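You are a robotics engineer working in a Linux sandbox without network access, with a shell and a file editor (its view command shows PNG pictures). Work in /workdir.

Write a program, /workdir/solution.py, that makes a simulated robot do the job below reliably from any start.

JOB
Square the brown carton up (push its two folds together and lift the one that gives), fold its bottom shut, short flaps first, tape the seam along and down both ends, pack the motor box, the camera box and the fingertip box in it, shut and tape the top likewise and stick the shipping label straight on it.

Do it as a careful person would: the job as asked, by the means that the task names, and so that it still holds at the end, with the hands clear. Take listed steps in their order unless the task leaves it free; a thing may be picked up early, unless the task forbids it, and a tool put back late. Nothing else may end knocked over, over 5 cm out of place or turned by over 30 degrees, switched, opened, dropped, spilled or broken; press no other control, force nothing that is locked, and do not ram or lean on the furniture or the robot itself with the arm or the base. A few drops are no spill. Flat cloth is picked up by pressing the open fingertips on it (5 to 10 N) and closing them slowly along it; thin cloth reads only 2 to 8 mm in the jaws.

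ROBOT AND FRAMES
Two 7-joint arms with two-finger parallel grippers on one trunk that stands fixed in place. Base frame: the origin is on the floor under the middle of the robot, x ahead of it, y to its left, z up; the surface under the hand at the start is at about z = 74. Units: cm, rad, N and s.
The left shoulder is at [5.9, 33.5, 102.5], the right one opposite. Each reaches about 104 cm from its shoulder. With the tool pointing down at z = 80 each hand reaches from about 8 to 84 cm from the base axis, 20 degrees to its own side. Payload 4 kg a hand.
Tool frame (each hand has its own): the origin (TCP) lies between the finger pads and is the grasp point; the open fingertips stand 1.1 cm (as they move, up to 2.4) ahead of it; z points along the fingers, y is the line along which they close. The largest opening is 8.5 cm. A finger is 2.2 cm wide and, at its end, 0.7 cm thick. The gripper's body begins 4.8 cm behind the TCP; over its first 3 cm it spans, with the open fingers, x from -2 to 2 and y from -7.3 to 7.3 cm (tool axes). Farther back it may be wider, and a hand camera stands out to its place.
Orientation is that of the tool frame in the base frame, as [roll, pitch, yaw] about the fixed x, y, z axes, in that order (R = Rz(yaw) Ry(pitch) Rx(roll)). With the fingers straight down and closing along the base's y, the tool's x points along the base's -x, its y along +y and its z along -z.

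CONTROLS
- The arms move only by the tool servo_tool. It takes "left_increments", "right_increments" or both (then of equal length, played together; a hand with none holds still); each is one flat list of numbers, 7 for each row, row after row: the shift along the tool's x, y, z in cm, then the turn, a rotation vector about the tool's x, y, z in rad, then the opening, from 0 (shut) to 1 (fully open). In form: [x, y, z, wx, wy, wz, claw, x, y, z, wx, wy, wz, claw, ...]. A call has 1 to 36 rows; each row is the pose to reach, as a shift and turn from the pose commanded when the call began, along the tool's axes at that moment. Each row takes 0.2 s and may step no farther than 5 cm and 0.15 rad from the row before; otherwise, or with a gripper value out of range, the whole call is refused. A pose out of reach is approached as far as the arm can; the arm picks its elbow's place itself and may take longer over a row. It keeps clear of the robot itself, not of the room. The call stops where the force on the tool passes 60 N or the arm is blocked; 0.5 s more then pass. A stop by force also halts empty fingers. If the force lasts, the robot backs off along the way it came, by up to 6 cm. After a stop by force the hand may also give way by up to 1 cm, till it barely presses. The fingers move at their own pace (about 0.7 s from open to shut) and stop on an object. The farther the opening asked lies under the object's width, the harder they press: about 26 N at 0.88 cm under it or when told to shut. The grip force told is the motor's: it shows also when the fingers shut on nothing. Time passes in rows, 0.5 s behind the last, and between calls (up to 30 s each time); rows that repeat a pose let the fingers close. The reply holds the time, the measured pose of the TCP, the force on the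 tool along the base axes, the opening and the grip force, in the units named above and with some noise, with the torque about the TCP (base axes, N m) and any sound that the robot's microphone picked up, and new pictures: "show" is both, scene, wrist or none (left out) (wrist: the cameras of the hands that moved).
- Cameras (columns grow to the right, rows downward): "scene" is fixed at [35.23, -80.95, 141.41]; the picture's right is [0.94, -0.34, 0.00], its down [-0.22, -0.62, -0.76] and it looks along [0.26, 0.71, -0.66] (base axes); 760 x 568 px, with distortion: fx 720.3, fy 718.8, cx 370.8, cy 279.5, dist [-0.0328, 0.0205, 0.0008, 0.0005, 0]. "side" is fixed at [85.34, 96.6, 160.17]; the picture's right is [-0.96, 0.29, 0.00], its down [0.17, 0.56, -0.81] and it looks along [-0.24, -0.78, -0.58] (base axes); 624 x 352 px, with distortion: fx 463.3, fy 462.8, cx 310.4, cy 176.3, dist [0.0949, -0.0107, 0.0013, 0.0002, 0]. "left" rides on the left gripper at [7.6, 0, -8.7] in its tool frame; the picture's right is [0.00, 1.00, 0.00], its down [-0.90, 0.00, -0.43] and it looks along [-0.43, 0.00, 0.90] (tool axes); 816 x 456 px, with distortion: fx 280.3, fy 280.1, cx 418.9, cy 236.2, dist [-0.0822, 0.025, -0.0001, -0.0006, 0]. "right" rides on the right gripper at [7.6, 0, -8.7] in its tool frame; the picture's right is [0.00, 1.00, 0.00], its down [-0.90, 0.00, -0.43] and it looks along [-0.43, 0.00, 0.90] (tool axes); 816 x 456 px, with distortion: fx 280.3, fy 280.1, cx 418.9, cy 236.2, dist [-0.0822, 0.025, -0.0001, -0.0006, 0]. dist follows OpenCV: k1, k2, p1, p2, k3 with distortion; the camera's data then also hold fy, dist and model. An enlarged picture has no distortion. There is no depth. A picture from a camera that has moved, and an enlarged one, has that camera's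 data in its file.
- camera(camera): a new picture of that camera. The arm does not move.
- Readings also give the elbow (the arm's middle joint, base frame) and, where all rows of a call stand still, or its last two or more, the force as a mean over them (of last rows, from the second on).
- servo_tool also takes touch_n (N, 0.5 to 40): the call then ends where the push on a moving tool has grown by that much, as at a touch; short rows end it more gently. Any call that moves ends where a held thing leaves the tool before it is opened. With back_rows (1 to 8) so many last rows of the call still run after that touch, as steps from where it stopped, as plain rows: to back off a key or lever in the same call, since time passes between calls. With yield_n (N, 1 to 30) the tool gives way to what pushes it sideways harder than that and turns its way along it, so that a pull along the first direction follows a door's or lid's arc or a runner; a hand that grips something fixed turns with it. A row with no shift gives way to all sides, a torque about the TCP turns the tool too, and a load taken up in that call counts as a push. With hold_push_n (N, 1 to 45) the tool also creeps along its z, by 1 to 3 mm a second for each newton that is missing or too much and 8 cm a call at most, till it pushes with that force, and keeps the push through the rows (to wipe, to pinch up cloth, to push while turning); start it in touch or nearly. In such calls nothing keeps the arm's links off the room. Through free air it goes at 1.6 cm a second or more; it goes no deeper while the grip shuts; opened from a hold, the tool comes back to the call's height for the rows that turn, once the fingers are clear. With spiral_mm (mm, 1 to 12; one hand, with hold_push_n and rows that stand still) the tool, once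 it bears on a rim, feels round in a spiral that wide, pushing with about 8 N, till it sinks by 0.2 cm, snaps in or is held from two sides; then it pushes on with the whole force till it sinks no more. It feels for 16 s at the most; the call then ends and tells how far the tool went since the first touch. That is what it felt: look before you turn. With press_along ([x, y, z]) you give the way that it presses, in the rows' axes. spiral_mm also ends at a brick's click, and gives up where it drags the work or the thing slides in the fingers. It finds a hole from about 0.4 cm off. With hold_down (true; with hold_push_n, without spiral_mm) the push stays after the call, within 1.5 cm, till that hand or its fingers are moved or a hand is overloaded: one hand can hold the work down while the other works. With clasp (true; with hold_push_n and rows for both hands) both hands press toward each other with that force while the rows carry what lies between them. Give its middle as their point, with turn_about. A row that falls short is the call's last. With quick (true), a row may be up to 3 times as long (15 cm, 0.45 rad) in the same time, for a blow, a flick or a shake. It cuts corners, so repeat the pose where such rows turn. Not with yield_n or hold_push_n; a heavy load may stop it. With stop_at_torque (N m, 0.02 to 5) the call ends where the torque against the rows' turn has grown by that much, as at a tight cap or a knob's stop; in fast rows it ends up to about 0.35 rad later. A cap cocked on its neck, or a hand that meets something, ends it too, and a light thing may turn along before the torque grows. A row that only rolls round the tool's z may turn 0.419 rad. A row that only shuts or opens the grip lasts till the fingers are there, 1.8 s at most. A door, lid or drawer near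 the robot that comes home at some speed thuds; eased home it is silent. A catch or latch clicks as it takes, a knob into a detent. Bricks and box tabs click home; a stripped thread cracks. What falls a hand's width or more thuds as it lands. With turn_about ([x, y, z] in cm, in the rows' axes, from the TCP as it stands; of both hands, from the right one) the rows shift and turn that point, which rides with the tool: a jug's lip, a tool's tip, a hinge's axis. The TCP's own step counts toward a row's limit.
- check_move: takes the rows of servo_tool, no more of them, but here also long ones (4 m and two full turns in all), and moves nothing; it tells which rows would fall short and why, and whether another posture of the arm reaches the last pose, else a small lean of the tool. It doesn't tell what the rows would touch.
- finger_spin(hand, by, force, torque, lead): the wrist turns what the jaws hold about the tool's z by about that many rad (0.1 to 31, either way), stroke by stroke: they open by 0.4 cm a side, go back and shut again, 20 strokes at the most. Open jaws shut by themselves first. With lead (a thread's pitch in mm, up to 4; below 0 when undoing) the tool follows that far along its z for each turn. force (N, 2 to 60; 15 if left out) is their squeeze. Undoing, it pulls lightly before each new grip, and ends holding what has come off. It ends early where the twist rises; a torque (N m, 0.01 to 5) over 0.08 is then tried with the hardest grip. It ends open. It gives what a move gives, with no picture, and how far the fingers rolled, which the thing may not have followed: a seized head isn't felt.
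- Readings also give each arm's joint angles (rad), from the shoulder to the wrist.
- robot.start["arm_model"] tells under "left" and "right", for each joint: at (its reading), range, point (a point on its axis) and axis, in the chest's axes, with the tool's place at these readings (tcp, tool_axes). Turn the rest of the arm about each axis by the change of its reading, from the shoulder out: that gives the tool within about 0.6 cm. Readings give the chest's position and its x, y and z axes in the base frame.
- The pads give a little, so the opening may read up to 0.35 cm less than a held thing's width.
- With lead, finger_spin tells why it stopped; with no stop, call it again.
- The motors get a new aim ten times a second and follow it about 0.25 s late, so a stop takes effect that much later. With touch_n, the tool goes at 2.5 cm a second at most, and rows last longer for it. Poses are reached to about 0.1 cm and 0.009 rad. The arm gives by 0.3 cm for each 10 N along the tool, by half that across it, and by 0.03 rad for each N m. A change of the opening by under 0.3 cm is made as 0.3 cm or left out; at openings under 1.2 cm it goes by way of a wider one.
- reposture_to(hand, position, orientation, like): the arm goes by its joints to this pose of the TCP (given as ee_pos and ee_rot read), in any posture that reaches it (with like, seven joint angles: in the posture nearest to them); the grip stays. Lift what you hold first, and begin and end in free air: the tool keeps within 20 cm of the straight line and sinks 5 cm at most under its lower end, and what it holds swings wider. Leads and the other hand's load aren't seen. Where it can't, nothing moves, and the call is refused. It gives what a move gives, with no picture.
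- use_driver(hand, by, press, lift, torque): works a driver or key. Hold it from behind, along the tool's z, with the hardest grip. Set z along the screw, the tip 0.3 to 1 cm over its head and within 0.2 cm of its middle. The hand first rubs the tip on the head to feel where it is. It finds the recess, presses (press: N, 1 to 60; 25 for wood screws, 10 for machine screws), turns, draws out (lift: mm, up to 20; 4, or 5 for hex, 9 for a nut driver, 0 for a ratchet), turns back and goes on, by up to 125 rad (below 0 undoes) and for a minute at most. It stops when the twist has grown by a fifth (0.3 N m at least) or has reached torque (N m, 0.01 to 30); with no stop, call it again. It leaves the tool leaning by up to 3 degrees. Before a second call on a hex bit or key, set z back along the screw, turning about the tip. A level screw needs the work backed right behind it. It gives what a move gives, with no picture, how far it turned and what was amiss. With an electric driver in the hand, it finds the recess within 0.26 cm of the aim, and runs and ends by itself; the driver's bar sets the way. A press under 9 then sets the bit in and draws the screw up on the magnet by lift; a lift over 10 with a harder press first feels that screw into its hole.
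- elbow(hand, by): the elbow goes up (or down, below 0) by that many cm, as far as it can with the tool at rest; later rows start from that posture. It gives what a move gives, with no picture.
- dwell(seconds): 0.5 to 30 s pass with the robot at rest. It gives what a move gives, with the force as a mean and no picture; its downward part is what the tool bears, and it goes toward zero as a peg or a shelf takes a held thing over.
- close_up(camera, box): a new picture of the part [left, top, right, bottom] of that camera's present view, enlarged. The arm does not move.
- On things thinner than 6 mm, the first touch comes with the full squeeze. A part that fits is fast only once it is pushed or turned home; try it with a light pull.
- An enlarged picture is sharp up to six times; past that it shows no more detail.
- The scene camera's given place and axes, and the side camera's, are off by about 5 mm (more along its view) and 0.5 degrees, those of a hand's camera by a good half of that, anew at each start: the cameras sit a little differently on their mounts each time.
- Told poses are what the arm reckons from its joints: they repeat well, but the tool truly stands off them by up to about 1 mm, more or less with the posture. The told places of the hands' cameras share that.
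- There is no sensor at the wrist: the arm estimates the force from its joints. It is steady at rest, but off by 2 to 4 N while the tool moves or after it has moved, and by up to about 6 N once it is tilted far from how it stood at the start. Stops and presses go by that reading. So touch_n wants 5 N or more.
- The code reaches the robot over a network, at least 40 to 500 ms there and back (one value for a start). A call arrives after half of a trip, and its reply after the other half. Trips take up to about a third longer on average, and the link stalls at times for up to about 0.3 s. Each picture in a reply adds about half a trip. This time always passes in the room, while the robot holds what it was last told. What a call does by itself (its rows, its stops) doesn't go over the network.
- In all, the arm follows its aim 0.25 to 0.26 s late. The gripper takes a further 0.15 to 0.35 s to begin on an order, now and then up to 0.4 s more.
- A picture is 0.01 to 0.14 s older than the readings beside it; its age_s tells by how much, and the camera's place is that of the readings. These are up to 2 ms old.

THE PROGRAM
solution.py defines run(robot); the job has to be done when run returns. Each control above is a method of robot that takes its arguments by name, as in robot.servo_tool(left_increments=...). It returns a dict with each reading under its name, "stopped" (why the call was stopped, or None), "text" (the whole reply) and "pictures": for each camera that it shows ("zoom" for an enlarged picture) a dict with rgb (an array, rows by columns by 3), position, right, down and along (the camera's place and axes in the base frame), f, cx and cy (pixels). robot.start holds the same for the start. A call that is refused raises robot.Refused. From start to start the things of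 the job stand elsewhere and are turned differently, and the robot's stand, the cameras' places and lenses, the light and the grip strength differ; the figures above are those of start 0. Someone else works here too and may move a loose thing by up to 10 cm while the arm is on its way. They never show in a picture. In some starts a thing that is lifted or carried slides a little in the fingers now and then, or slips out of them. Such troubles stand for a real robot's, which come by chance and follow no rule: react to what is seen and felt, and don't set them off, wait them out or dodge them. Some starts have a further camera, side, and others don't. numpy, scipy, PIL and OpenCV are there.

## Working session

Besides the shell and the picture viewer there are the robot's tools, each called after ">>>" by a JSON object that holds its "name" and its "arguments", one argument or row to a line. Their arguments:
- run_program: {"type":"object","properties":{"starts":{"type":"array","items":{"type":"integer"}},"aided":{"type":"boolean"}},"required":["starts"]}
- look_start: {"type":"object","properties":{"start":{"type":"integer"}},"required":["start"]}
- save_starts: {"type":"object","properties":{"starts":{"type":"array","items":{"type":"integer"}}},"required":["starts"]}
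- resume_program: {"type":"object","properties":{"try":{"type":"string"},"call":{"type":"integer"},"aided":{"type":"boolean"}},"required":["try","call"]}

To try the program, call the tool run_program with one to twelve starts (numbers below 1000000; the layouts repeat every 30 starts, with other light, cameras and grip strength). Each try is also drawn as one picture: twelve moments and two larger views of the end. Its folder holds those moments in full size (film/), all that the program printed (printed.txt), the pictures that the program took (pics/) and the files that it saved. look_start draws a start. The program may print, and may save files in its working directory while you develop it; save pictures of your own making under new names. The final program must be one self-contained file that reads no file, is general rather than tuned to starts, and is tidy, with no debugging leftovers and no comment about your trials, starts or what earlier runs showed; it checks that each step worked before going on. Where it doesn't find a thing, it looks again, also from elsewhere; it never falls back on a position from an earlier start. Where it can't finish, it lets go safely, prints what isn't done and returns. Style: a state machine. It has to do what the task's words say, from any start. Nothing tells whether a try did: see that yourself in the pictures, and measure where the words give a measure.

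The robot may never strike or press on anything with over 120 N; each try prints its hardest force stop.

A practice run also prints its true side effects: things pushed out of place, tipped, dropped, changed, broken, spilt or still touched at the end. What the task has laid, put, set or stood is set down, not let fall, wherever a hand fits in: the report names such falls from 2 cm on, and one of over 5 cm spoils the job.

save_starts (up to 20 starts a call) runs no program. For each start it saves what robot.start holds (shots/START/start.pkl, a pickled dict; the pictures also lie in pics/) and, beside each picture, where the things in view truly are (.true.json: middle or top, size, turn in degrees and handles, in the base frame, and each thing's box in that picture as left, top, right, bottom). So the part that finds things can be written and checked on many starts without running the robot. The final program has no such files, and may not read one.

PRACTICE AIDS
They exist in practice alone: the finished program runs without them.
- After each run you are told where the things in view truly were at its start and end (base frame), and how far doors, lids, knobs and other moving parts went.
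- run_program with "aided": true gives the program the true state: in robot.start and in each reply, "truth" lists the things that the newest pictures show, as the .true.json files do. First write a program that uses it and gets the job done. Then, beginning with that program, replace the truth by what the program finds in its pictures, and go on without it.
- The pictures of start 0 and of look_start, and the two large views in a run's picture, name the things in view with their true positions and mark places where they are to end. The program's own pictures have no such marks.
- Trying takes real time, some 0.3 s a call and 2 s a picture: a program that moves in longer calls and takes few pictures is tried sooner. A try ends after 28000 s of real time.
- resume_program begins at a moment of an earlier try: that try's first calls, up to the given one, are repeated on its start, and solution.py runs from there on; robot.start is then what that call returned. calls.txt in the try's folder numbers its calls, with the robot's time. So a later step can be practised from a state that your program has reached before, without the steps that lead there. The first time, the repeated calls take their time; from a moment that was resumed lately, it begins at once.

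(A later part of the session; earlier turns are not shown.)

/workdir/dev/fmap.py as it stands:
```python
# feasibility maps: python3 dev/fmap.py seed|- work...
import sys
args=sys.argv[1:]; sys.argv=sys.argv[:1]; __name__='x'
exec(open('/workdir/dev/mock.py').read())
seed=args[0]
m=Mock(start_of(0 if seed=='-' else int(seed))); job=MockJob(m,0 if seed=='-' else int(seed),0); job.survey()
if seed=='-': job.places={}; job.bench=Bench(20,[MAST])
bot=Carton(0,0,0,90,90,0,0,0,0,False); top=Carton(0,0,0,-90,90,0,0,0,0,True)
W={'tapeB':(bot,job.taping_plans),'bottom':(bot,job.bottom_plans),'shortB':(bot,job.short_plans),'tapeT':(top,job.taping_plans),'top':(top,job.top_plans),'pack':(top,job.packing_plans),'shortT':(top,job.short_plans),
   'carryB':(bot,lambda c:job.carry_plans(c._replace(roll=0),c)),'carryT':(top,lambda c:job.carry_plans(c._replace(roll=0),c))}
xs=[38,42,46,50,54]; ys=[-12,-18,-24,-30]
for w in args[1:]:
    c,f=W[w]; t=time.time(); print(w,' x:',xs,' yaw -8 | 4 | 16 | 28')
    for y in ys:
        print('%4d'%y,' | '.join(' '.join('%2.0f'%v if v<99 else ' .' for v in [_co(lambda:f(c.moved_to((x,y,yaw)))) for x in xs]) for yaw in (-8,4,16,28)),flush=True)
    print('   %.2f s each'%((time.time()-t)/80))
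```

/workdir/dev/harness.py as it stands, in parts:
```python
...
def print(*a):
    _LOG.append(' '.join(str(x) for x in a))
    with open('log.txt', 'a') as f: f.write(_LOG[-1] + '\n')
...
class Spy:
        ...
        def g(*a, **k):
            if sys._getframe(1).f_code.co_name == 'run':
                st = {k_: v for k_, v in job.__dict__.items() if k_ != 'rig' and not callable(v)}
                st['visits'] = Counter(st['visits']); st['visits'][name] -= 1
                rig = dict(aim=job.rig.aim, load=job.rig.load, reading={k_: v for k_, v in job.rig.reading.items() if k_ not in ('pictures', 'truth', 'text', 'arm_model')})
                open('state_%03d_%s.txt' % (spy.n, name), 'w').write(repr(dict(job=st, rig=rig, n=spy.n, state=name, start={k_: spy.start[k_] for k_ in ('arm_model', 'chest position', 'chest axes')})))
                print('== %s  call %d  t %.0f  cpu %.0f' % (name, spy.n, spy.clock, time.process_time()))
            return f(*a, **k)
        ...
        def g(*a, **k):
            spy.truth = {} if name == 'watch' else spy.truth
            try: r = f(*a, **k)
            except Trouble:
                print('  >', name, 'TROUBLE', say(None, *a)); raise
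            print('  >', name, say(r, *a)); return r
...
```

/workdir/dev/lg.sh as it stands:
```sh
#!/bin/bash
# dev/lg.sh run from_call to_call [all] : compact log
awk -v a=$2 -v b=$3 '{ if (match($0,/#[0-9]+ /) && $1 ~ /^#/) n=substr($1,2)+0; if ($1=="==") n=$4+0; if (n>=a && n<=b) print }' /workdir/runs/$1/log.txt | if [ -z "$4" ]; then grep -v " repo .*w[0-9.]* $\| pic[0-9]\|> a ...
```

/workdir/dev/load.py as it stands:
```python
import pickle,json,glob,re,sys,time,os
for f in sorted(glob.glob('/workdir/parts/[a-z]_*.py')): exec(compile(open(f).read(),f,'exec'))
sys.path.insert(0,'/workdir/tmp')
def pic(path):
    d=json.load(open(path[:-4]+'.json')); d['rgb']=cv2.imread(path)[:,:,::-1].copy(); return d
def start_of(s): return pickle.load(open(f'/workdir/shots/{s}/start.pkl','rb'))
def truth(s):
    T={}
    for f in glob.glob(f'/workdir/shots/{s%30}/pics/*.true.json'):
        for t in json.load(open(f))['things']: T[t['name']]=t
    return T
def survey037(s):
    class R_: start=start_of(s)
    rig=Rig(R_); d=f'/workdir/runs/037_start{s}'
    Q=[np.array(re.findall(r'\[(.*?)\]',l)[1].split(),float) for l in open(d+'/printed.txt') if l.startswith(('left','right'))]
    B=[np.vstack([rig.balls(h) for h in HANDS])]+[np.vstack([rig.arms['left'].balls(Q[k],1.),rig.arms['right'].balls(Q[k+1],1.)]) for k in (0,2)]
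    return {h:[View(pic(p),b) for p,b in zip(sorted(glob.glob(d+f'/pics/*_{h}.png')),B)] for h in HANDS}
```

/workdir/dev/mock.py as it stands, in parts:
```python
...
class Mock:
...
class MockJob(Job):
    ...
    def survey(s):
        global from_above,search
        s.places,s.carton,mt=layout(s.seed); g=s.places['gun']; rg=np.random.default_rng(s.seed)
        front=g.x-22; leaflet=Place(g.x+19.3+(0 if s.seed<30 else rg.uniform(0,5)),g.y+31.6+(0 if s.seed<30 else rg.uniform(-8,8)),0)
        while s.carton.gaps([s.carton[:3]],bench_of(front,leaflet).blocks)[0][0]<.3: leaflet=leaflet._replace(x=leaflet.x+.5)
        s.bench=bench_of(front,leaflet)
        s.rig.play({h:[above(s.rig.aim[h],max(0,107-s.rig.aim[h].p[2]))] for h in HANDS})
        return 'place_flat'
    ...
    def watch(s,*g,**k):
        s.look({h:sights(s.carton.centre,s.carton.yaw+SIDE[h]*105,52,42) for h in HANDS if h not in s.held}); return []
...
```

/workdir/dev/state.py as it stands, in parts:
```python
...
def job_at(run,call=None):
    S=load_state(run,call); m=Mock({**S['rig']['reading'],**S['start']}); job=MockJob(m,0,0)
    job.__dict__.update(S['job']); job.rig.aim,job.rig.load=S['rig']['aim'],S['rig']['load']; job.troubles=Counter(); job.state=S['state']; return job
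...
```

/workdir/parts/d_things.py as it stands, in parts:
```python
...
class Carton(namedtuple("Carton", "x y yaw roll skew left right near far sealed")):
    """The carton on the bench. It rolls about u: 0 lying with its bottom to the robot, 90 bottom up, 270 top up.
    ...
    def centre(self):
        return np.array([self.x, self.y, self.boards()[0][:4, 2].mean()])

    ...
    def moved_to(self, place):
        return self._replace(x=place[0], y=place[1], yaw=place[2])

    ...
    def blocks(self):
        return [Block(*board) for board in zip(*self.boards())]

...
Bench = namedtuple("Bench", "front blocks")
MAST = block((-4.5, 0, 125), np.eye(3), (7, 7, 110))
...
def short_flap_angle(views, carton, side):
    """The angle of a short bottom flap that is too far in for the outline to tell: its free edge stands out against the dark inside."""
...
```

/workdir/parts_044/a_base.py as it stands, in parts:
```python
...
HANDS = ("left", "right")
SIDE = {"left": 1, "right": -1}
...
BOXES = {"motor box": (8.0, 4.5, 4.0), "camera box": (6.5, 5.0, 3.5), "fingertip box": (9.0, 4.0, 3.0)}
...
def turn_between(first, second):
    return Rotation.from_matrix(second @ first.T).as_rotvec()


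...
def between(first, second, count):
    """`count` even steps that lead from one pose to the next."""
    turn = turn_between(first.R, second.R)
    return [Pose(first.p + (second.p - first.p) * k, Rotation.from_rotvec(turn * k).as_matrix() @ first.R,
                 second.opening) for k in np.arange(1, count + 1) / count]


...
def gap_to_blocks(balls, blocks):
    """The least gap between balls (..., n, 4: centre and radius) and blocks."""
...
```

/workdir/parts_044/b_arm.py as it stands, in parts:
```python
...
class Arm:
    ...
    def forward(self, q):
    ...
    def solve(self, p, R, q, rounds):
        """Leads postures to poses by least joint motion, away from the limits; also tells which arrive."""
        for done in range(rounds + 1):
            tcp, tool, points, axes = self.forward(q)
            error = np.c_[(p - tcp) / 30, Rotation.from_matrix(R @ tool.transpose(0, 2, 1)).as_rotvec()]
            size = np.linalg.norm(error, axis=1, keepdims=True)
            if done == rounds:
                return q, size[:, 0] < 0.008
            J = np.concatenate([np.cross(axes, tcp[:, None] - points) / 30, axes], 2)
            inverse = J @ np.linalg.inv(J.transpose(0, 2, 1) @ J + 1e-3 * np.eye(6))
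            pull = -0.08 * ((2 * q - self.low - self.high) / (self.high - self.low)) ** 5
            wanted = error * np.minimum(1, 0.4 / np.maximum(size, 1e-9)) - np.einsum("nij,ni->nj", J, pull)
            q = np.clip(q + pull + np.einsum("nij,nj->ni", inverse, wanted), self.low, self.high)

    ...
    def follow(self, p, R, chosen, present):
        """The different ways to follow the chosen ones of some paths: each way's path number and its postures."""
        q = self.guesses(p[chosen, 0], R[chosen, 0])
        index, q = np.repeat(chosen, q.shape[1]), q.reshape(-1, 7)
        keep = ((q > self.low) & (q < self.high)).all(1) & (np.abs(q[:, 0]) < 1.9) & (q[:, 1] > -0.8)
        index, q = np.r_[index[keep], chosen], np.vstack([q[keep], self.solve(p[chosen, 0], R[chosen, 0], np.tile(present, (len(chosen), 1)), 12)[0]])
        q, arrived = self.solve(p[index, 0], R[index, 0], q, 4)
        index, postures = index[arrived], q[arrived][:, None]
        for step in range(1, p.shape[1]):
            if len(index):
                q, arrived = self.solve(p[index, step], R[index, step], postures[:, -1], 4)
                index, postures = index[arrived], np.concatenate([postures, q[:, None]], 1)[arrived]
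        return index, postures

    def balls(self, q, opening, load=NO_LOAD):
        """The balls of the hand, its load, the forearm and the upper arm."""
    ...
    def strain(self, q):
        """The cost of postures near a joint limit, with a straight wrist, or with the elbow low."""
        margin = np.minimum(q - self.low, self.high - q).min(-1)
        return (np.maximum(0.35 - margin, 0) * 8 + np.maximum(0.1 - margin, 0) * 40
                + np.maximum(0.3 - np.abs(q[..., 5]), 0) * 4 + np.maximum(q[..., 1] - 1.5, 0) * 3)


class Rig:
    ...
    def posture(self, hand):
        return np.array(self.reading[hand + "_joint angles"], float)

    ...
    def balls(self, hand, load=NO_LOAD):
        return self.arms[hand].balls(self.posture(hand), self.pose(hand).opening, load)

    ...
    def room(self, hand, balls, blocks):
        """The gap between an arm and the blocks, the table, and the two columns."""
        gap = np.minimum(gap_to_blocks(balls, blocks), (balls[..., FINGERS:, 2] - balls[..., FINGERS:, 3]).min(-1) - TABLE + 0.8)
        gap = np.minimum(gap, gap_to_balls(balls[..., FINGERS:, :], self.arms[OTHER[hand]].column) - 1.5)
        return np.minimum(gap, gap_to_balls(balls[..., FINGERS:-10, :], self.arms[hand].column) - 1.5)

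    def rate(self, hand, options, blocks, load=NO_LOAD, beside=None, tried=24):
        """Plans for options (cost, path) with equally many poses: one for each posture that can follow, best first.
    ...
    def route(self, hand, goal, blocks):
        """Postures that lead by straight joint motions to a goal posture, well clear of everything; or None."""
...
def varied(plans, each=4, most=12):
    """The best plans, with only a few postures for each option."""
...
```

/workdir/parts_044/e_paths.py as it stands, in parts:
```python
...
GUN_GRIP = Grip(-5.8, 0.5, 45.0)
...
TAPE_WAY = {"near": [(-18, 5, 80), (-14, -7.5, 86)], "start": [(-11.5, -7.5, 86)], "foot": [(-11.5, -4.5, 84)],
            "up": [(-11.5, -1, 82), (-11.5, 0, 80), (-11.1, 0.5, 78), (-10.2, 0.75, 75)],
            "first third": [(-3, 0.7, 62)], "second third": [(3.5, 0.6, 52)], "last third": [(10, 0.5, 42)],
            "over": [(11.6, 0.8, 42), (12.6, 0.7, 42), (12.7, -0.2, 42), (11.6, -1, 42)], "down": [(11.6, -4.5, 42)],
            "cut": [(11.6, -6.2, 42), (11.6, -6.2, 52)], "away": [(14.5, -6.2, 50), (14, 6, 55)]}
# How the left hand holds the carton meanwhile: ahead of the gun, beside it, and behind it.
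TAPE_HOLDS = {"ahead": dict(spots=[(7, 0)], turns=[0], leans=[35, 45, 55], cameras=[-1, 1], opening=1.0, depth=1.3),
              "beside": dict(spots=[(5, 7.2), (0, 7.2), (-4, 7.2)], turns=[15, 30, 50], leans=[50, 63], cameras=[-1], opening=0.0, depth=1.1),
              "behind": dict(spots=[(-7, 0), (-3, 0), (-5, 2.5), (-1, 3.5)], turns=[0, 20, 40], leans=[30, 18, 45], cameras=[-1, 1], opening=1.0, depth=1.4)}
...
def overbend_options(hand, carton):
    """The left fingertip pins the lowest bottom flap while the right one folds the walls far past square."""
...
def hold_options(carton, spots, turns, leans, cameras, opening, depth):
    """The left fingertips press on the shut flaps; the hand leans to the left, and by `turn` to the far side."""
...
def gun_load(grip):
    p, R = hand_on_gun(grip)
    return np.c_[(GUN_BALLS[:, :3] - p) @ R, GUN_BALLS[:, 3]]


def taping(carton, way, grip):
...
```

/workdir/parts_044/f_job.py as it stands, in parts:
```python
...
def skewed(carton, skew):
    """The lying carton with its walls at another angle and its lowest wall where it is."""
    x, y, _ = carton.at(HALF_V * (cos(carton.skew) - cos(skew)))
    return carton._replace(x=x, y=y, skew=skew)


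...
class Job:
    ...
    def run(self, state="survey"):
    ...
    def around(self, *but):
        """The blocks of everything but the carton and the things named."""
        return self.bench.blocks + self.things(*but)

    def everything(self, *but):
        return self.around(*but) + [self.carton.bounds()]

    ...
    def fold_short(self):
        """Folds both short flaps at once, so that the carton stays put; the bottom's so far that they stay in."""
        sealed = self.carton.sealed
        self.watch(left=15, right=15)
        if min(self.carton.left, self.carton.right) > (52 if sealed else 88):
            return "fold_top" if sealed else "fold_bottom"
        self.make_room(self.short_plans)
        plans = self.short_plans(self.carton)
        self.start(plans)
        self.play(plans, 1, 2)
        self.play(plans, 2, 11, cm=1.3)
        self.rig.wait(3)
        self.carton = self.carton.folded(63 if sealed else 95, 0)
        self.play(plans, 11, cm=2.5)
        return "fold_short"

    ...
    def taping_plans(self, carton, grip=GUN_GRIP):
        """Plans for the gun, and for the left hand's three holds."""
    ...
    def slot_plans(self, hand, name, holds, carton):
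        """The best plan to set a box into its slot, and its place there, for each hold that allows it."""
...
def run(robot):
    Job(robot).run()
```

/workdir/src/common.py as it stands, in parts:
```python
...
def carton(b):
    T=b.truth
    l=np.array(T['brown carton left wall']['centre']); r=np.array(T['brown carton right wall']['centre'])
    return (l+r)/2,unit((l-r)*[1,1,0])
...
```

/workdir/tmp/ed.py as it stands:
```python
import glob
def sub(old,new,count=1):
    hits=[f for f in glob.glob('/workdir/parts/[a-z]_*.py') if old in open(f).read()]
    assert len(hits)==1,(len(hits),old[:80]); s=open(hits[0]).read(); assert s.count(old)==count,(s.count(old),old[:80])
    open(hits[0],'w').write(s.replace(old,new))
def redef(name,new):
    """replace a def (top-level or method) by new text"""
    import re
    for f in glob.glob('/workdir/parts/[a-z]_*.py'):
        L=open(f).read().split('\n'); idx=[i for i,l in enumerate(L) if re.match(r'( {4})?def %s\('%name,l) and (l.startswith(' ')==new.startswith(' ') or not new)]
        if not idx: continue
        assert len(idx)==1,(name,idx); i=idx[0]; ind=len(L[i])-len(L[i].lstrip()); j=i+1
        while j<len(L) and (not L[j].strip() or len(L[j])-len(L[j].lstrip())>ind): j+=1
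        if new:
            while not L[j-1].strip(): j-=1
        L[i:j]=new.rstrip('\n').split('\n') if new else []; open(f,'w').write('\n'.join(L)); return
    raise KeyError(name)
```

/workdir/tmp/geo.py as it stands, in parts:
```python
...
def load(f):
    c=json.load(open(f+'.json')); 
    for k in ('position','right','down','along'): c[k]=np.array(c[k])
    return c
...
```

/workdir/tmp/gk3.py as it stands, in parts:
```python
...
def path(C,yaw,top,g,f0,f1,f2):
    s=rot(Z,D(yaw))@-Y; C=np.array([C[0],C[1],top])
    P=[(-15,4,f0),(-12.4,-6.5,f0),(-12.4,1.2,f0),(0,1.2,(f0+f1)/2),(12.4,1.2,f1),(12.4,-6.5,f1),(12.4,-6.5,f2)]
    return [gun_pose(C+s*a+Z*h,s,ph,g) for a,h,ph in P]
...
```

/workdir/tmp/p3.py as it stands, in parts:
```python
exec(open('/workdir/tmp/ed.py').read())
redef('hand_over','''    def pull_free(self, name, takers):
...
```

```bash
cd /workdir; python3 - <<'EOF'
exec(open('/workdir/tmp/ed.py').read())
sub('''        self.watch(left=15, right=15)
        if min(''','''        views = self.watch(left=15, right=15)
        if not sealed and min(self.carton.left, self.carton.right) > 45:
            self.carton = self.carton._replace(**{hand: short_flap_angle(views, self.carton, SIDE[hand]) for hand in HANDS})
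        if min(''')
sub('> (52 if sealed else 88):','> (52 if sealed else 87):')
sub('''"down": [(11.6, -4.5, 42)],
            "cut": [(11.6, -6.2, 42), (11.6, -6.2, 52)], "away": [(14.5, -6.2, 50), (14, 6, 55)]}''','''"down": [(11.6, -3.3, 42)],
            "cut": [(11.6, -5.4, 42), (11.6, -5.4, 52)], "away": [(14.5, -5.4, 50), (14, 6, 55)]}''')
EOF
cat > tmp/v.py <<'EOF'
import sys
args=sys.argv[1:]; sys.argv=sys.argv[:1]; __name__='x'
exec(open('/workdir/dev/mock.py').read())
m=Mock(start_of(0)); job=MockJob(m,0,0); job.survey(); job.places={}; job.bench=Bench(20,[MAST])
top=Carton(0,0,0,-90,90,0,0,0,0,True); holds=list(product((0, 7, 13), (0, 1.2, -1.2)))
xs=[40,44,48,52,56]
for name in BOXES:
    for h in args:
        print(name,h)
        for y in (-12,-18,-24):
            print('%4d'%y,' | '.join(' '.join('%2.0f'%v if v<99 else ' .' for v in [min([p.cost for p,_ in job.slot_plans(h,name,holds,top.moved_to((x,y,yaw))).values()]+[999]) for x in xs]) for yaw in (-8,4,16,28)),flush=True)
os.environ['WHY']='slot_plans'; os.environ['WLIM']='1'
for name in BOXES:
    for h in args: job.slot_plans(h,name,holds,top.moved_to((48,-18,16)))
EOF
export OMP_NUM_THREADS=1; python3 tmp/v.py left > tmp/fA.txt 2>&1 & python3 tmp/v.py right > tmp/fB.txt 2>&1; wait; cat tmp/fA.txt tmp/fB.txt
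```

```text
motor box left
 -12  3  3  3  3  3 |  3  3  3  3  3 |  3  3  3  3  3 |  3  3  3  3  3
 -18  3  3  3  3  3 |  3  3  3  3  3 |  3  3  3  3  3 |  3  3  3  3  4
 -24  3  3  3  .  . |  3  3  3  .  . |  3  3  3  .  . |  3  3  3  .  .
camera box left
 -12  3  3  3  3  4 |  3  3  3  3  4 |  3  3  3  3  4 |  3  3  3  4  4
 -18  3  3  4  5  7 |  3  4  4  5  7 |  3  4  4  4  7 |  4  4  4  4  8
 -24  4  5  7  .  . |  4  4  7  .  . |  4  4  7  .  . |  4  4  8  .  .
fingertip box left
 -12  2  2  2  2  4 |  2  2  2  2  8 |  2  2  2  2  9 |  2  2  2  3  .
 -18  2  2  3  9  . |  2  2  7  .  . |  2  2  8  .  . |  2  3 14  .  .
 -24  4 14  .  .  . |  8  .  .  .  . |  .  .  .  .  . |  .  .  .  .  .
   why ['slot_plans'] left cost 2.8 opt 13 gap 0.7 step 3.0 block 0.7 [45. -7. 88.] [ 9. 17.  0.] ball 14 [48. -9. 85.  2.] beside 99.0 strain 0.0 reach 63-68 [ 1.3  1.1  1.5  0.8 -1.   1.7  2.5]
   why ['slot_plans'] left cost 3.5 opt 8 gap 0.6 step 3.0 block 0.6 [45. -7. 79.] [10. 19.  0.] ball 19 [ 43. -10.  84.   2.] beside 99.0 strain 0.0 reach 64-70 [ 1.   0.9  0.5  0.7  2.7 -1.7  2.2]
   why ['slot_plans'] left cost 8.2 opt 53 gap 0.1 step 1.3 block 0.1 [ 39. -21.  89.] [ 9. 21.  0.] ball 32 [ 42. -23.  92.   2.] beside 99.0 strain 0.6 reach 68-73 [ 1.1  1.1  1.1  0.3  2.3 -1.8 -1. ]
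motor box right
 -12  3  3  3  3  3 |  3  3  3  3  3 |  3  3  3  3  3 |  3  3  3  3  3
 -18  3  3  3  3  3 |  3  3  3  3  3 |  3  3  3  3  3 |  3  3  3  3  3
 -24  3  3  3  3  3 |  3  3  3  3  3 |  3  3  3  3  3 |  3  3  3  3  3
camera box right
 -12  3  3  3  3  3 |  3  3  3  3  3 |  3  3  3  3  3 |  3  3  3  3  3
 -18  3  3  3  3  3 |  3  3  3  3  3 |  3  3  3  3  3 |  3  3  3  3  3
 -24  3  3  3  3  3 |  3  3  3  3  3 |  3  3  3  3  3 |  3  3  3  3  3
fingertip box right
 -12  2  2  2  2  2 |  2  2  2  2  2 |  2  2  2  2  2 |  2  2  2  2  2
 -18  2  2  2  2  2 |  2  2  2  2  2 |  2  2  2  2  2 |  2  2  2  2  2
 -24  2  2  2  2  2 |  2  2  2  2  2 |  2  2  2  2  2 |  2  2  2  2  2
   why ['slot_plans'] right cost 2.7 opt 13 gap 0.7 step 3.0 block 0.7 [45. -7. 88.] [ 9. 17.  0.] ball 14 [48. -9. 85.  2.] beside 99.0 strain 0.0 reach 43-51 [ 1.3  0.6  1.3  1.7 -0.7  1.1 -2.7]
   why ['slot_plans'] right cost 3.4 opt 8 gap 0.6 step 3.0 block 0.6 [45. -7. 79.] [10. 19.  0.] ball 19 [ 43. -10.  84.   2.] beside 99.0 strain 0.0 reach 46-54 [ 1.2  0.8  1.6  1.6  2.4 -1.7 -2.5]
   why ['slot_plans'] right cost 2.2 opt 5 gap 0.7 step 1.3 block 0.7 [ 51. -29.  88.] [ 9. 17.  0.] ball 19 [ 52. -26.  91.   2.] beside 99.0 strain 0.0 reach 47-54 [-0.4  0.7 -1.2  1.5  0.6  1.4  2.6]
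```

```bash
cd /workdir; cat > tmp/v.py <<'EOF'
import sys
args=sys.argv[1:]; sys.argv=sys.argv[:1]; __name__='x'
exec(open('/workdir/dev/mock.py').read())
for seed in map(int,args):
    m=Mock(start_of(seed)); job=MockJob(m,seed,0); job.square=lambda:None; job.let_go=lambda:None; job.run()
    c=job.carton; print(seed,'front %.0f'%job.bench.front,'leaflet',job.bench.blocks[0].centre.round(),'carton',np.round(c[:5],1))
    pickle.dump((c,job.bench,job.places,m.q),open(f'/workdir/tmp/sq{seed}.pkl','wb'))
    swept=[solid for skew in np.linspace(c.skew,135,4) for solid in skewed(c,skew).blocks()[5:8]]
    opts=overbend_options('left',c); names=list(product((-2, 2), (20, 0, 35, -15), ((44, 1), (51, 1), (62, -1))))
    P=job.rig.rate('left',opts,job.around()+swept,tried=24); arm=job.rig.arms['left']
    for p in varied(P,2,6):
        print('  ',names[p.index],'%.1f'%p.cost,p.postures[0].round(1),'swept %.1f around %.1f mast %.1f room %.1f strain %.1f'%(gap_to_blocks(p.balls,swept).min(),gap_to_blocks(p.balls,job.around()).min(),gap_to_blocks(p.balls,[MAST]).min(),job.rig.room('left',p.balls,[]).min(),arm.strain(p.postures).max()), job.rig.route('left',p.postures[0],job.everything()) is not None)
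    print('   now',m.q['left'].round(1))
EOF
export OMP_NUM_THREADS=1; python3 tmp/v.py 16 19 1 > tmp/fA.txt 2>&1 & python3 tmp/v.py 18 4 0 > tmp/fB.txt 2>&1; wait; cat tmp/fA.txt tmp/fB.txt | grep -v "^Not done"; python3 - <<'EOF'
exec(open('/workdir/dev/load.py').read())
s=start_of(0); print([np.round(r,2).tolist() for r in s['arm_model']['left']['range']])
EOF
```

```text
16 front 24 leaflet [ 71. -23.  87.] carton [ 42.5 -23.7   0.    0.   28. ]
Traceback (most recent call last):
  File "/workdir/tmp/v.py", line 7, in <module>
    pickle.dump((c,job.bench,job.places,m.q),open(f'/workdir/tmp/sq{seed}.pkl','wb'))
    ~~~~~~~~~~~^^^^^^^^^^^^^^^^^^^^^^^^^^^^^^^^^^^^^^^^^^^^^^^^^^^^^^^^^^^^^^^^^^^^^^
_pickle.PicklingError: Can't pickle <class 'x.Carton'>: import of module 'x' failed
18 front 24 leaflet [ 71. -18.  87.] carton [ 41.3 -20.7   0.    0.   28. ]
Traceback (most recent call last):
  File "/workdir/tmp/v.py", line 7, in <module>
    pickle.dump((c,job.bench,job.places,m.q),open(f'/workdir/tmp/sq{seed}.pkl','wb'))
    ~~~~~~~~~~~^^^^^^^^^^^^^^^^^^^^^^^^^^^^^^^^^^^^^^^^^^^^^^^^^^^^^^^^^^^^^^^^^^^^^^
_pickle.PicklingError: Can't pickle <class 'x.Carton'>: import of module 'x' failed
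[[-3.05, 3.05], [-2.2, 2.2], [-3.05, 3.05], [0.03, 2.53], [-3.05, 3.05], [-2.04, 2.04], [-3.05, 3.05]]
```

```bash
cd /workdir; sed -i '/pickle.dump/d' tmp/v.py; export OMP_NUM_THREADS=1; python3 tmp/v.py 16 19 1 > tmp/fA.txt 2>&1 & python3 tmp/v.py 18 4 0 > tmp/fB.txt 2>&1; wait; cat tmp/fA.txt tmp/fB.txt | grep -v "^Not done"
```

```text
16 front 24 leaflet [ 71. -23.  87.] carton [ 42.5 -23.7   0.    0.   28. ]
   (-2, 0, (44, 1)) 2.3 [-1.8 -0.8  2.6  1.6  1.2  1.3  0.8] swept 1.1 around 3.0 mast 3.0 room 2.0 strain 0.0 True
   (-2, 0, (44, 1)) 2.4 [ 1.2  0.9 -0.9  1.6  1.3  1.6  0.7] swept 1.1 around 2.5 mast 2.5 room 2.0 strain 0.0 True
   (2, -15, (44, 1)) 10.0 [ 1.4  0.8 -0.4  1.4  1.   1.5  0.7] swept 0.3 around 2.0 mast 2.0 room 0.1 strain 0.0 True
   (2, -15, (44, 1)) 10.1 [ 1.2  1.  -0.8  1.4  1.2  1.7  0.6] swept 0.3 around 3.0 mast 3.0 room 0.1 strain 0.1 True
   now [-1.8 -1.  -1.7  1.6  2.  -1.5  1.8]
19 front 24 leaflet [ 71. -23.  87.] carton [ 43.7 -24.3   0.    0.   28. ]
   (-2, 0, (44, 1)) 2.3 [-1.9 -0.8  2.6  1.6  1.2  1.3  0.8] swept 1.1 around 4.0 mast 4.0 room 2.0 strain 0.0 True
   (-2, 0, (44, 1)) 2.4 [ 1.2  0.9 -0.9  1.6  1.4  1.6  0.7] swept 1.1 around 3.4 mast 3.4 room 2.0 strain 0.0 True
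   (-2, 0, (51, 1)) 7.1 [ 1.3  1.  -0.8  1.6  1.4  1.7  0.6] swept 1.5 around 0.5 mast 0.5 room 0.3 strain 0.0 True
   (2, 0, (51, 1)) 8.0 [-1.8 -0.8  2.6  1.7  1.3  1.4  0.6] swept 0.3 around 0.8 mast 0.8 room 0.3 strain 0.0 True
   (2, 0, (51, 1)) 8.5 [-1.8 -0.8  2.6  1.7 -1.9 -1.4 -2.5] swept 0.3 around 0.7 mast 0.7 room 0.3 strain 0.3 True
   (-2, 0, (51, 1)) 8.7 [ 1.1  1.1 -1.1  1.6  1.6  1.9  0.6] swept 1.5 around 0.9 mast 0.9 room 0.3 strain 1.7 True
   now [-1.8 -1.  -1.7  1.6  2.  -1.5  1.8]
1 front 19 leaflet [ 66. -33.  87.] carton [ 41.1 -31.5   0.    0.   28. ]
   (-2, 20, (51, 1)) 6.5 [ 1.2  0.9 -0.9  1.7 -1.5 -1.5 -2.4] swept 0.4 around 2.0 mast 2.0 room 0.3 strain 0.0 True
   (-2, 20, (51, 1)) 6.5 [-1.8 -0.8  2.6  1.7  1.5  1.2  0.8] swept 0.4 around 0.5 mast 0.5 room 0.3 strain 0.0 True
   now [ 0.2  1.  -1.3  1.5  0.9  1.1  0.1]
18 front 24 leaflet [ 71. -18.  87.] carton [ 41.3 -20.7   0.    0.   28. ]
   (-2, 0, (44, 1)) 2.4 [-1.8 -0.8  2.6  1.7  1.2  1.3  0.7] swept 1.1 around 0.9 mast 0.9 room 2.0 strain 0.0 True
   (-2, 0, (44, 1)) 2.7 [-1.8 -0.8  2.6  1.7 -2.  -1.3 -2.4] swept 1.1 around 0.8 mast 0.8 room 2.0 strain 0.0 True
   (2, -15, (44, 1)) 7.4 [ 1.2  0.9 -0.9  1.5  1.2  1.7  0.5] swept 0.3 around 1.9 mast 1.9 room 2.0 strain 0.0 True
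   (2, -15, (44, 1)) 7.4 [ 1.4  0.8 -0.5  1.6  1.   1.5  0.6] swept 0.3 around 0.8 mast 0.8 room 2.0 strain 0.0 True
   now [-1.8 -0.9 -1.7  1.7  2.  -1.4  1.9]
4 front 24 leaflet [ 71. -18.  87.] carton [ 41.3 -20.1   0.    0.   28. ]
   (-2, 0, (44, 1)) 3.3 [-1.8 -0.7  2.6  1.7  1.2  1.3  0.7] swept 1.1 around 0.7 mast 0.7 room 2.0 strain 0.0 True
   (-2, 0, (44, 1)) 4.2 [-1.8 -0.7  2.6  1.7 -2.  -1.3 -2.5] swept 1.1 around 0.6 mast 0.6 room 2.0 strain 0.0 True
   (2, -15, (44, 1)) 7.3 [-1.8 -0.8  2.6  1.6  1.   1.5  0.6] swept 0.3 around 2.9 mast 2.9 room 2.0 strain 0.0 True
   (2, -15, (44, 1)) 7.4 [ 1.2  0.9 -0.9  1.6  1.2  1.7  0.5] swept 0.3 around 2.0 mast 2.0 room 2.0 strain 0.0 True
   (-2, -15, (62, -1)) 10.1 [-0.8 -1.6 -1.4  1.3  2.5 -1.3  1.8] swept 1.6 around 0.1 mast 0.1 room 0.3 strain 0.0 False
   now [-1.7 -0.9 -1.6  1.8  2.  -1.4  1.9]
0 front 34 leaflet [ 83. -23.  87.] carton [ 51.3 -25.5   0.    0.   28. ]
   (-2, 0, (44, 1)) 2.1 [ 1.5  0.8 -0.   1.5 -2.2 -1.  -2.1] swept 1.1 around 4.2 mast 4.2 room 2.0 strain 0.0 True
   (-2, 0, (44, 1)) 2.1 [1.5 0.8 0.  1.5 0.9 1.  1.1] swept 1.1 around 4.1 mast 4.1 room 2.0 strain 0.0 True
   (-2, 20, (62, -1)) 2.5 [ 1.   1.  -0.9  2.   1.9  1.6 -2.6] swept 1.4 around 1.8 mast 1.8 room 1.4 strain 0.0 True
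   (-2, 20, (62, -1)) 2.7 [ 1.3  0.8 -0.5  2.  -1.4 -1.3  0.5] swept 1.4 around 1.7 mast 1.7 room 1.4 strain 0.0 True
   (-2, 0, (62, -1)) 3.5 [ 1.4  1.  -0.4  1.6 -1.7 -1.5  0.7] swept 1.8 around 3.1 mast 3.1 room 1.0 strain 0.0 True
   (-2, 0, (62, -1)) 3.9 [ 1.2  1.1 -0.8  1.5 -1.5 -1.7  0.6] swept 1.8 around 3.6 mast 3.6 room 1.0 strain 0.4 True
   now [ 0.6  0.7  0.1  1.3 -0.2  1.  -2. ]
```

```bash
cd /workdir; W=170 dev/lg.sh 044_start3 428 440 all; sed -n 432,436p runs/044_start3/calls.txt | cut -c1-400; python3 - <<'EOF'
exec(open('/workdir/dev/state.py').read())
job=job_at('044_start3',436); rig=job.rig
for h in HANDS:
    q=rig.posture(h); t,R,P,A=rig.arms[h].forward(q[None]); print(h,q.round(2),'tcp',t.round(),'wrist',P[0,5].round(),'elbow',P[0,3].round())
job=job_at('044_start3',405); pl=job.taping_plans(job.carton,job.grip); g=pl['gun']; arm=job.rig.arms['right']
for k in range(12,len(g.postures),6):
    t,R,P,A=arm.forward(g.postures[k][None]); print(k,g.postures[k].round(2),'tcp',t.round(),'wrist',P[0,5].round(),'elbow',P[0,3].round(), 'mast %.1f'%gap_to_blocks(g.balls[k],[MAST]), 'room %.1f'%job.rig.room('right',g.balls[k],[]))
EOF
```

```text
  #428 1117s tape:32 repo l[56.6,-19.4,91.8] F[2,1,-0] w0.00 
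  #429 1119s tape:32 S l[56.6,-19.6,91.8] F[2,1,0] w0.00 
  #430 1120s tape:32 S l[56.6,-19.6,88.1] F[1,0,0] w0.00 
  #431 1122s tape:32 S l[56.7,-19.5,86.8] F[-1,3,13] w0.00 
  #432 1123s tape:33 S r[49.2,-24.3,104.5] F[-1,0,7] w2.19 
  #433 1126s tape:34 S r[46.9,-15.5,102.8] F[1,-1,9] w2.25 heard: rip,rip 
  #434 1130s tape:36 S r[44.7,-7.1,100.9] F[1,-0,1] w2.19 heard: rip,rip STOP row 11 (right hand): the arm was blocked (forearm on the robot's body); the commanded pose i
tape: row 11 (right hand): the arm was blocked (forearm on the robot's body); the commanded pose is now the measured one
  #435 1132s back_off:8 S l[57.1,-18.1,104.1] F[1,0,0] w0.00 
  #436 1134s back_off:8 S r[43.2,-6.3,109.8] F[-1,-1,-3] w2.19 
== tape  call 436  t 1134  cpu 114
  #437 pic102 right
  > agreement 0.40 Grip(-5.4 0.3 15.8)
  > agreement 0.44 Grip(-5.4 0.3 20.8)
  > agreement 0.48 Grip(-5.4 0.3 25.8)
  > agreement 0.54 Grip(-5.4 0.3 30.8)
  > agreement 0.61 Grip(-5.4 0.3 35.8)
  > agreement 0.72 Grip(-5.4 0.3 40.8)
  > agreement 0.78 Grip(-5.4 0.3 45.8)
  > agreement 0.68 Grip(-5.4 0.3 50.8)
  > agreement 0.62 Grip(-5.4 0.3 55.8)
  > agreement 0.57 Grip(-5.4 0.3 60.8)
  > agreement 0.51 Grip(-5.4 0.3 65.8)
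  > agreement 0.44 Grip(-5.4 0.3 70.8)
  > agreement 0.40 Grip(-5.4 0.3 75.8)
  > agreement 0.36 Grip(-5.4 0.3 80.8)
  > agreement 0.32 Grip(-5.4 0.3 85.8)
  > agreement 0.25 Grip(-5.4 0.3 90.8)
  > measure_grip True Grip(-6.1 0.9 43.3)
   REFUSED reposture_to it found no way there; nothing moved
  #438 1138s watch:3 repo r[43.9,-30.6,114.9] F[0,1,-4] w2.19 heard: snap 
   REFUSED reposture_to it found no way there; nothing moved
  #439 1140s watch:3 repo r[40.4,-39.7,113.8] F[1,0,-4] w2.19 
  #440 1142s watch:3 repo r[36,-46,112] F[1,0,-5] w2.19 
432 1123.2 s servo_tool
433 1126.4 s servo_tool
434 1129.9 s servo_tool
435 1132.5 s servo_tool
436 1134.5 s servo_tool
left [ 0.11  1.24 -1.53  0.8  -2.54 -1.23 -2.17] tcp [[ 57. -18. 104.]] wrist [ 64.   5. 124.] elbow [ 45.  30. 117.]
right [-1.29 -0.47 -2.23  1.82  0.86  1.04  2.25] tcp [[ 43.  -6. 110.]] wrist [ 18.   5. 124.] elbow [ -1. -15. 140.]
12 [-1.5   0.7  -1.77  2.16  1.37  0.62  2.42] tcp [[ 53. -40. 104.]] wrist [ 31. -42. 125.] elbow [  7. -60. 135.] mast 24.8 room 8.9
18 [-1.47  0.66 -1.85  2.18  1.41  0.7   2.34] tcp [[ 52. -38. 105.]] wrist [ 30. -39. 127.] elbow [  7. -58. 136.] mast 24.9 room 10.4
24 [-0.75  0.12 -1.4   2.28  1.46  0.71  1.84] tcp [[ 49. -25. 104.]] wrist [ 25. -20. 124.] elbow [  8. -37. 144.] mast 24.9 room 10.6
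30 [ 0.65  0.66 -0.86  1.95  1.42  1.68  1.62] tcp [[ 44.  -6. 101.]] wrist [ 19.   4. 115.] elbow [ 27. -18. 136.] mast 14.9 room 10.4
36 [ 0.82  0.62 -0.65  1.88  1.35  1.59  1.67] tcp [[ 44.  -4. 101.]] wrist [ 19.   7. 116.] elbow [ 23. -16. 137.] mast 14.6 room 10.6
42 [ 0.9   0.6  -0.5   1.92  1.33  1.48  1.64] tcp [[44. -4. 99.]] wrist [ 19.   6. 114.] elbow [ 21. -15. 137.] mast 14.7 room 8.9
48 [ 0.99  0.67 -0.38  1.96  1.35  1.4   1.53] tcp [[44. -4. 95.]] wrist [ 19.   6. 110.] elbow [ 21. -12. 136.] mast 14.7 room 4.5
54 [ 0.97  0.57 -0.37  1.98  1.32  1.29  1.52] tcp [[44. -4. 97.]] wrist [ 19.   4. 113.] elbow [ 19. -15. 138.] mast 14.8 room 4.5
```

```bash
cd /workdir; cat > tmp/v.py <<'EOF'
exec(open('/workdir/dev/state.py').read())
job=job_at('044_start3',405); pl=job.taping_plans(job.carton,job.grip); g=pl['gun']; arm=job.rig.arms['right']
def track(q,path,n,pullk):
    out=[]
    for a,b in zip(path,path[1:]):
        for pose in between(a,b,n):
            for _ in range(2):
                tcp,tool,points,axes=arm.forward(q[None]); e=np.r_[(pose.p-tcp[0])/30,turn_between(tool[0],pose.R)]
                J=np.concatenate([np.cross(axes,tcp[:,None]-points)/30,axes],2)[0]; inv=J@np.linalg.inv(J.T@J+1e-4*np.eye(6))
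                pull=-pullk*((2*q-arm.low-arm.high)/(arm.high-arm.low))**5
                q=q+pull+inv@(e-J.T@pull)
        out.append(q)
    return out
for n,pk in ((3,.08),(3,0),(20,0),(20,.01)):
    o=track(g.postures[0],g.path,n,pk); print(n,pk,[o[k].round(1).tolist() for k in (6,7,8,9)], arm.forward(o[9][None])[2][0,3].round())
print([ (round(p.cost,1),p.postures[0].round(1).tolist(),p.postures[30].round(1)[:3].tolist()) for p in job.rig.rate('right',[(0,g.path)],job.around('gun'),gun_load(job.grip))])
EOF
python3 tmp/v.py
```

```text
3 0.08 [[-1.5, 0.5, -1.8, 2.2, 1.4, 0.7, 2.3], [-1.1, -0.2, -1.4, 2.3, 1.3, 0.3, 1.9], [-1.3, -0.4, -2.0, 2.2, 1.1, 0.6, 2.0], [-1.3, -0.7, -2.2, 1.9, 0.8, 0.8, 2.1]] [ -2.  -8. 136.]
3 0 [[-1.5, 0.5, -1.8, 2.2, 1.4, 0.5, 2.3], [-1.4, -0.1, -1.8, 2.3, 1.4, 0.5, 1.9], [-1.3, -0.4, -2.0, 2.2, 1.1, 0.6, 2.0], [-1.4, -0.6, -2.2, 1.9, 0.9, 0.8, 2.1]] [ -1.  -8. 136.]
20 0 [[-1.5, 0.5, -1.8, 2.2, 1.4, 0.6, 2.3], [-1.3, -0.1, -1.7, 2.3, 1.4, 0.4, 1.9], [-1.3, -0.4, -2.0, 2.2, 1.1, 0.5, 2.0], [-1.3, -0.7, -2.2, 1.9, 0.8, 0.8, 2.1]] [ -2.  -8. 136.]
20 0.01 [[-1.5, 0.6, -1.8, 2.2, 1.4, 0.7, 2.3], [-0.8, 0.1, -1.4, 2.3, 1.5, 0.7, 1.8], [0.1, 0.5, -1.1, 2.2, 1.5, 1.4, 1.6], [0.6, 0.7, -0.9, 1.9, 1.4, 1.7, 1.6]] [ 28. -18. 135.]
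[(np.float64(1.4), [-1.6, 0.8, -1.9, 2.0, 1.1, 0.8, 2.8], [0.7, 0.7, -0.9]), (np.float64(1.4), [-1.5, 1.0, -2.0, 2.0, 1.3, 1.1, 2.7], [0.7, 0.7, -0.9]), (np.float64(1.6), [-1.5, 1.0, -2.0, 2.0, -1.8, -1.0, -0.5], [0.6, 0.7, -0.9]), (np.float64(2.4), [1.5, -0.8, 1.2, 2.0, -2.0, -0.8, -0.3], [1.7, 0.6, 0.7]), (np.float64(3.2), [1.3, -0.5, 1.3, 2.0, -2.4, -0.5, -0.0], [1.5, 0.5, 0.4])]
```

```bash
cd /workdir; python3 - <<'EOF'
exec(open('/workdir/tmp/ed.py').read())
sub('''            pull = -0.08 * ((2 * q - self.low - self.high) / (self.high - self.low)) ** 5
''','''            pull = 0.2 * (np.maximum(self.low + 0.3 - q, 0) - np.maximum(q + 0.3 - self.high, 0))
''')
sub('''        keep = ((q > self.low) & (q < self.high)).all(1) & (np.abs(q[:, 0]) < 1.9) & (q[:, 1] > -0.8)
        index, q = np.r_[index[keep], chosen], np.vstack([q[keep], self.solve(p[chosen, 0], R[chosen, 0], np.tile(present, (len(chosen), 1)), 12)[0]])
        q, arrived = self.solve(p[index, 0], R[index, 0], q, 4)
''','''        index, q = np.r_[index, chosen], np.vstack([q, self.solve(p[chosen, 0], R[chosen, 0], np.tile(present, (len(chosen), 1)), 12)[0]])
        usual = ((q >= self.low) & (q <= self.high)).all(1) & (np.abs(q[:, 0]) < np.where(q[:, 1] > 0, 2.1, 1.1)) & (q[:, 1] > -0.8)
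        index, q = index[usual], q[usual]
        q, arrived = self.solve(p[index, 0], R[index, 0], q, 4)
''')
EOF
sed -i 's/xs=\[38,42,46,50,54\]; ys=\[-12,-18,-24,-30\]/xs=[38,42,46,50,54]; ys=[-12,-18,-24,-30]; yaws=eval(os.environ.get("YAWS","-8,4,16,28"))/; s/for yaw in (-8,4,16,28))/for yaw in yaws)/; s/. yaw -8 | 4 | 16 | 28.)/"yaw",yaws)/' dev/fmap.py
export OMP_NUM_THREADS=1; YAWS=6,14,22,30 python3 dev/fmap.py - tapeB bottom carryB  > tmp/fA.txt 2>&1 & YAWS=6,14,22,30 python3 dev/fmap.py - tapeT top carryT > tmp/fB.txt 2>&1; wait; cat tmp/fA.txt tmp/fB.txt
```

```text
tapeB  x: [38, 42, 46, 50, 54] yaw (6, 14, 22, 30)
 -12 11  .  .  .  . |  5  4  5  8 12 |  7  5  4  4  5 |  .  .  .  3  3
 -18  5  6  8  .  . |  5  4  5  8  . | 10  4 11  4  6 |  .  .  .  4  4
 -24  5  8  .  .  . |  5  5  6  8  . |  .  5  4  6  7 |  .  .  7  3  6
 -30  8  8  .  .  . |  .  7  8 12  . |  . 12  7  6  8 |  .  .  9  7  7
   0.57 s each
bottom  x: [38, 42, 46, 50, 54] yaw (6, 14, 22, 30)
 -12  2  2  2  2  3 |  2  2  2  3  3 |  2  2  2  3  3 |  2  3  3  3  4
 -18  2  2  2  2  3 |  2  2  2  3  3 |  3  2  3  3  3 |  4  4  4  4  4
 -24  2  2  2  2  3 |  4  3  3  3  3 |  9  4  4  4  4 |  .  8  5  5  9
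 -30  6  3  3  3  3 |  .  5  4  4  4 |  .  .  5  5  5 |  .  .  .  .  .
   0.41 s each
carryB  x: [38, 42, 46, 50, 54] yaw (6, 14, 22, 30)
 -12  .  5  2  1  1 |  .  .  3  2  2 |  .  .  5  3  3 |  7  4  3  4  .
 -18  4  2  2  1  2 |  5  3  2  1  2 |  3  3  2  3  3 |  2  2  2  4  .
 -24  2  1  2  2  2 |  2  2  2  2  3 |  1  1  2  3  . |  2  2  3  .  .
 -30  2  2  2  2  2 |  1  1  2  2  6 |  2  2  3  7  . |  2  3  7  .  .
   0.61 s each
tapeT  x: [38, 42, 46, 50, 54] yaw (6, 14, 22, 30)
 -12  .  .  .  .  . |  . 12  9  .  . |  .  8  5  4  4 |  .  7  5  4  4
 -18  .  .  .  .  . |  .  .  5  5  8 |  .  9  5  4  4 |  .  .  4  4  4
 -24  .  . 11  .  . |  .  .  5  6  8 |  .  .  .  4  5 |  .  .  .  5  5
 -30  . 17 10  .  . | 10 14  6  8  . |  .  . 11  7  8 |  .  .  .  8  8
   0.48 s each
top  x: [38, 42, 46, 50, 54] yaw (6, 14, 22, 30)
 -12  8  5  4  4  4 |  7  5  4  4  4 |  6  4  4  4  5 |  4  4  4  4  5
 -18  6  4  4  4  4 |  5  4  4  4  4 |  8  5  4  4  5 | 14  8  5  4  5
 -24  5  4  4  4  4 | 11  8  4  4  4 | 21 10  6  5  5 |  . 15  8  9  9
 -30 15  9  5  4  4 |  . 15  8  5  5 |  . 15  9  8  9 |  .  . 14 14 15
   0.56 s each
carryT  x: [38, 42, 46, 50, 54] yaw (6, 14, 22, 30)
 -12  .  6  3  3  4 |  .  .  6  4  4 |  .  .  8  6  . |  9  6  7  .  .
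 -18  6  3  3  3  6 |  7  4  4  4  6 |  5  4  5  8  . |  4  4  8  .  .
 -24  3  3  3  5  5 |  4  3  4  6  . |  3  3  5  .  . |  4  5  .  .  .
 -30  3  4  5  5  . |  3  5  6  .  . |  4  4  .  .  . |  4  .  .  .  .
   0.59 s each
```

```bash
cd /workdir; cat > tmp/v.py <<'EOF'
import sys
args=sys.argv[1:]; sys.argv=sys.argv[:1]; __name__='x'
exec(open('/workdir/dev/mock.py').read())
m=Mock(start_of(0)); job=MockJob(m,0,0); job.survey(); job.places={}; job.bench=Bench(20,[MAST]); rig=job.rig; arm=rig.arms['right']
top=Carton(0,0,0,-90,90,0,0,0,0,True)
for pl in ((42,-24,22),(46,-24,22),(42,-18,14),(42,-24,14),(50,-18,6),(44,-18,6),(48,-18,18)):
    c=top.moved_to(pl); path=taping(c,sum(TAPE_WAY.values(),[]),GUN_GRIP)
    guns=rig.rate('right',[(0,path)],job.around('gun'),gun_load(GUN_GRIP))
    dense=path[:1]+[pose for a,b in zip(path,path[1:]) for pose in between(a,b,3)]
    p,R,op=(np.array([[pose[f] for pose in dense]],float) for f in range(3))
    reach=np.linalg.norm(p-R[...,2]*31-arm.shoulder,axis=-1)[0]
    idx,Q=arm.follow(p,R,np.array([0]),rig.posture('right')); B=arm.balls(Q,0.,gun_load(GUN_GRIP)) if len(idx) else []
    print(pl,'reach %.0f at %d'%(reach.min(),reach.argmin()),'ik',len(idx),'gaps',np.round([rig.room('right',b,[MAST]).min() for b in B],0),'guns',[round(g.cost,1) for g in guns])
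    ends = dict(zip(TAPE_WAY, 3 * (np.cumsum([len(way) for way in TAPE_WAY.values()]) - 1)))
    stretches = np.s_[ends["first third"]::-6], np.s_[ends["first third"]:ends["last third"] + 1:2], np.s_[ends["last third"]:-3:6]
    for gun in guns[:4]:
        print('    ',gun.postures[0].round(1),[ (lambda f:round(f[0].cost,1) if f else None)(rig.rate("left", hold_options(c, **hold), job.around('gun'), beside=np.vstack(gun.balls[st]), tried=10)) for hold,st in zip(TAPE_HOLDS.values(),stretches)])
EOF
python3 tmp/v.py | sed 's/np.float64//g'
```

```text
(42, -24, 22) reach 27 at 23 ik 18 gaps [-7. -7. -8. -9. -3. -3. -7. -7. -8. -8. -3. -3. -9. -9. -9. -9. -8. -7.] guns []
(46, -24, 22) reach 29 at 23 ik 14 gaps [-8. -8. -7. -7. -1. -5. -8. -8. -7. -7. -1. -5. -7. -7.] guns []
(42, -18, 14) reach 24 at 6 ik 8 gaps [-7. -5. -8. -7. -5. -8. -8. -8.] guns []
(42, -24, 14) reach 25 at 6 ik 9 gaps [-8. -8. -4. -8. -8. -8. -4. -7. -7.] guns []
(50, -18, 6) reach 28 at 6 ik 11 gaps [-2. -6. -1. -2.  2.  2. -2. -6. -2.  2.  2.] guns [(2.3), (2.4), (2.7), (2.9)]
     [-1.3  0.7 -2.1  2.1  1.4  1.1  2.1] [(2.2), (1.0), None]
     [-1.1  0.9 -2.2  2.1  1.5  1.4  2.1] [(2.2), (1.0), None]
     [-1.3  0.7 -2.1  2.1 -1.8 -1.1 -1. ] [(2.2), (1.0), None]
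     [-1.1  0.9 -2.2  2.1 -1.6 -1.4 -1.1] [(2.2), (1.0), None]
(44, -18, 6) reach 24 at 6 ik 4 gaps [-6.  2. -6.  2.] guns [(7.3), (7.9)]
     [-1.3  0.9 -2.3  2.2  1.4  1.4  2. ] [(2.3), (0.2), None]
     [-1.3  0.9 -2.3  2.2 -1.8 -1.4 -1.1] [(2.3), (0.2), None]
(48, -18, 18) reach 30 at 6 ik 15 gaps [-6. -8. -7. -4.  2.  2. -6. -8. -7. -1. -4.  2.  2. -7. -6.] guns [(1.9), (1.9), (2.3), (2.3)]
     [-1.4  0.7 -2.   2.   1.3  0.9  2.5] [(2.1), (0.2), (0.2)]
     [-1.2  0.9 -2.1  2.1  1.4  1.2  2.4] [(2.1), (0.2), (0.2)]
     [-1.4  0.7 -2.   2.1 -1.9 -0.9 -0.6] [(2.1), (0.2), (0.2)]
     [-1.2  0.9 -2.1  2.1 -1.7 -1.2 -0.8] [(2.1), (0.2), (0.2)]
```

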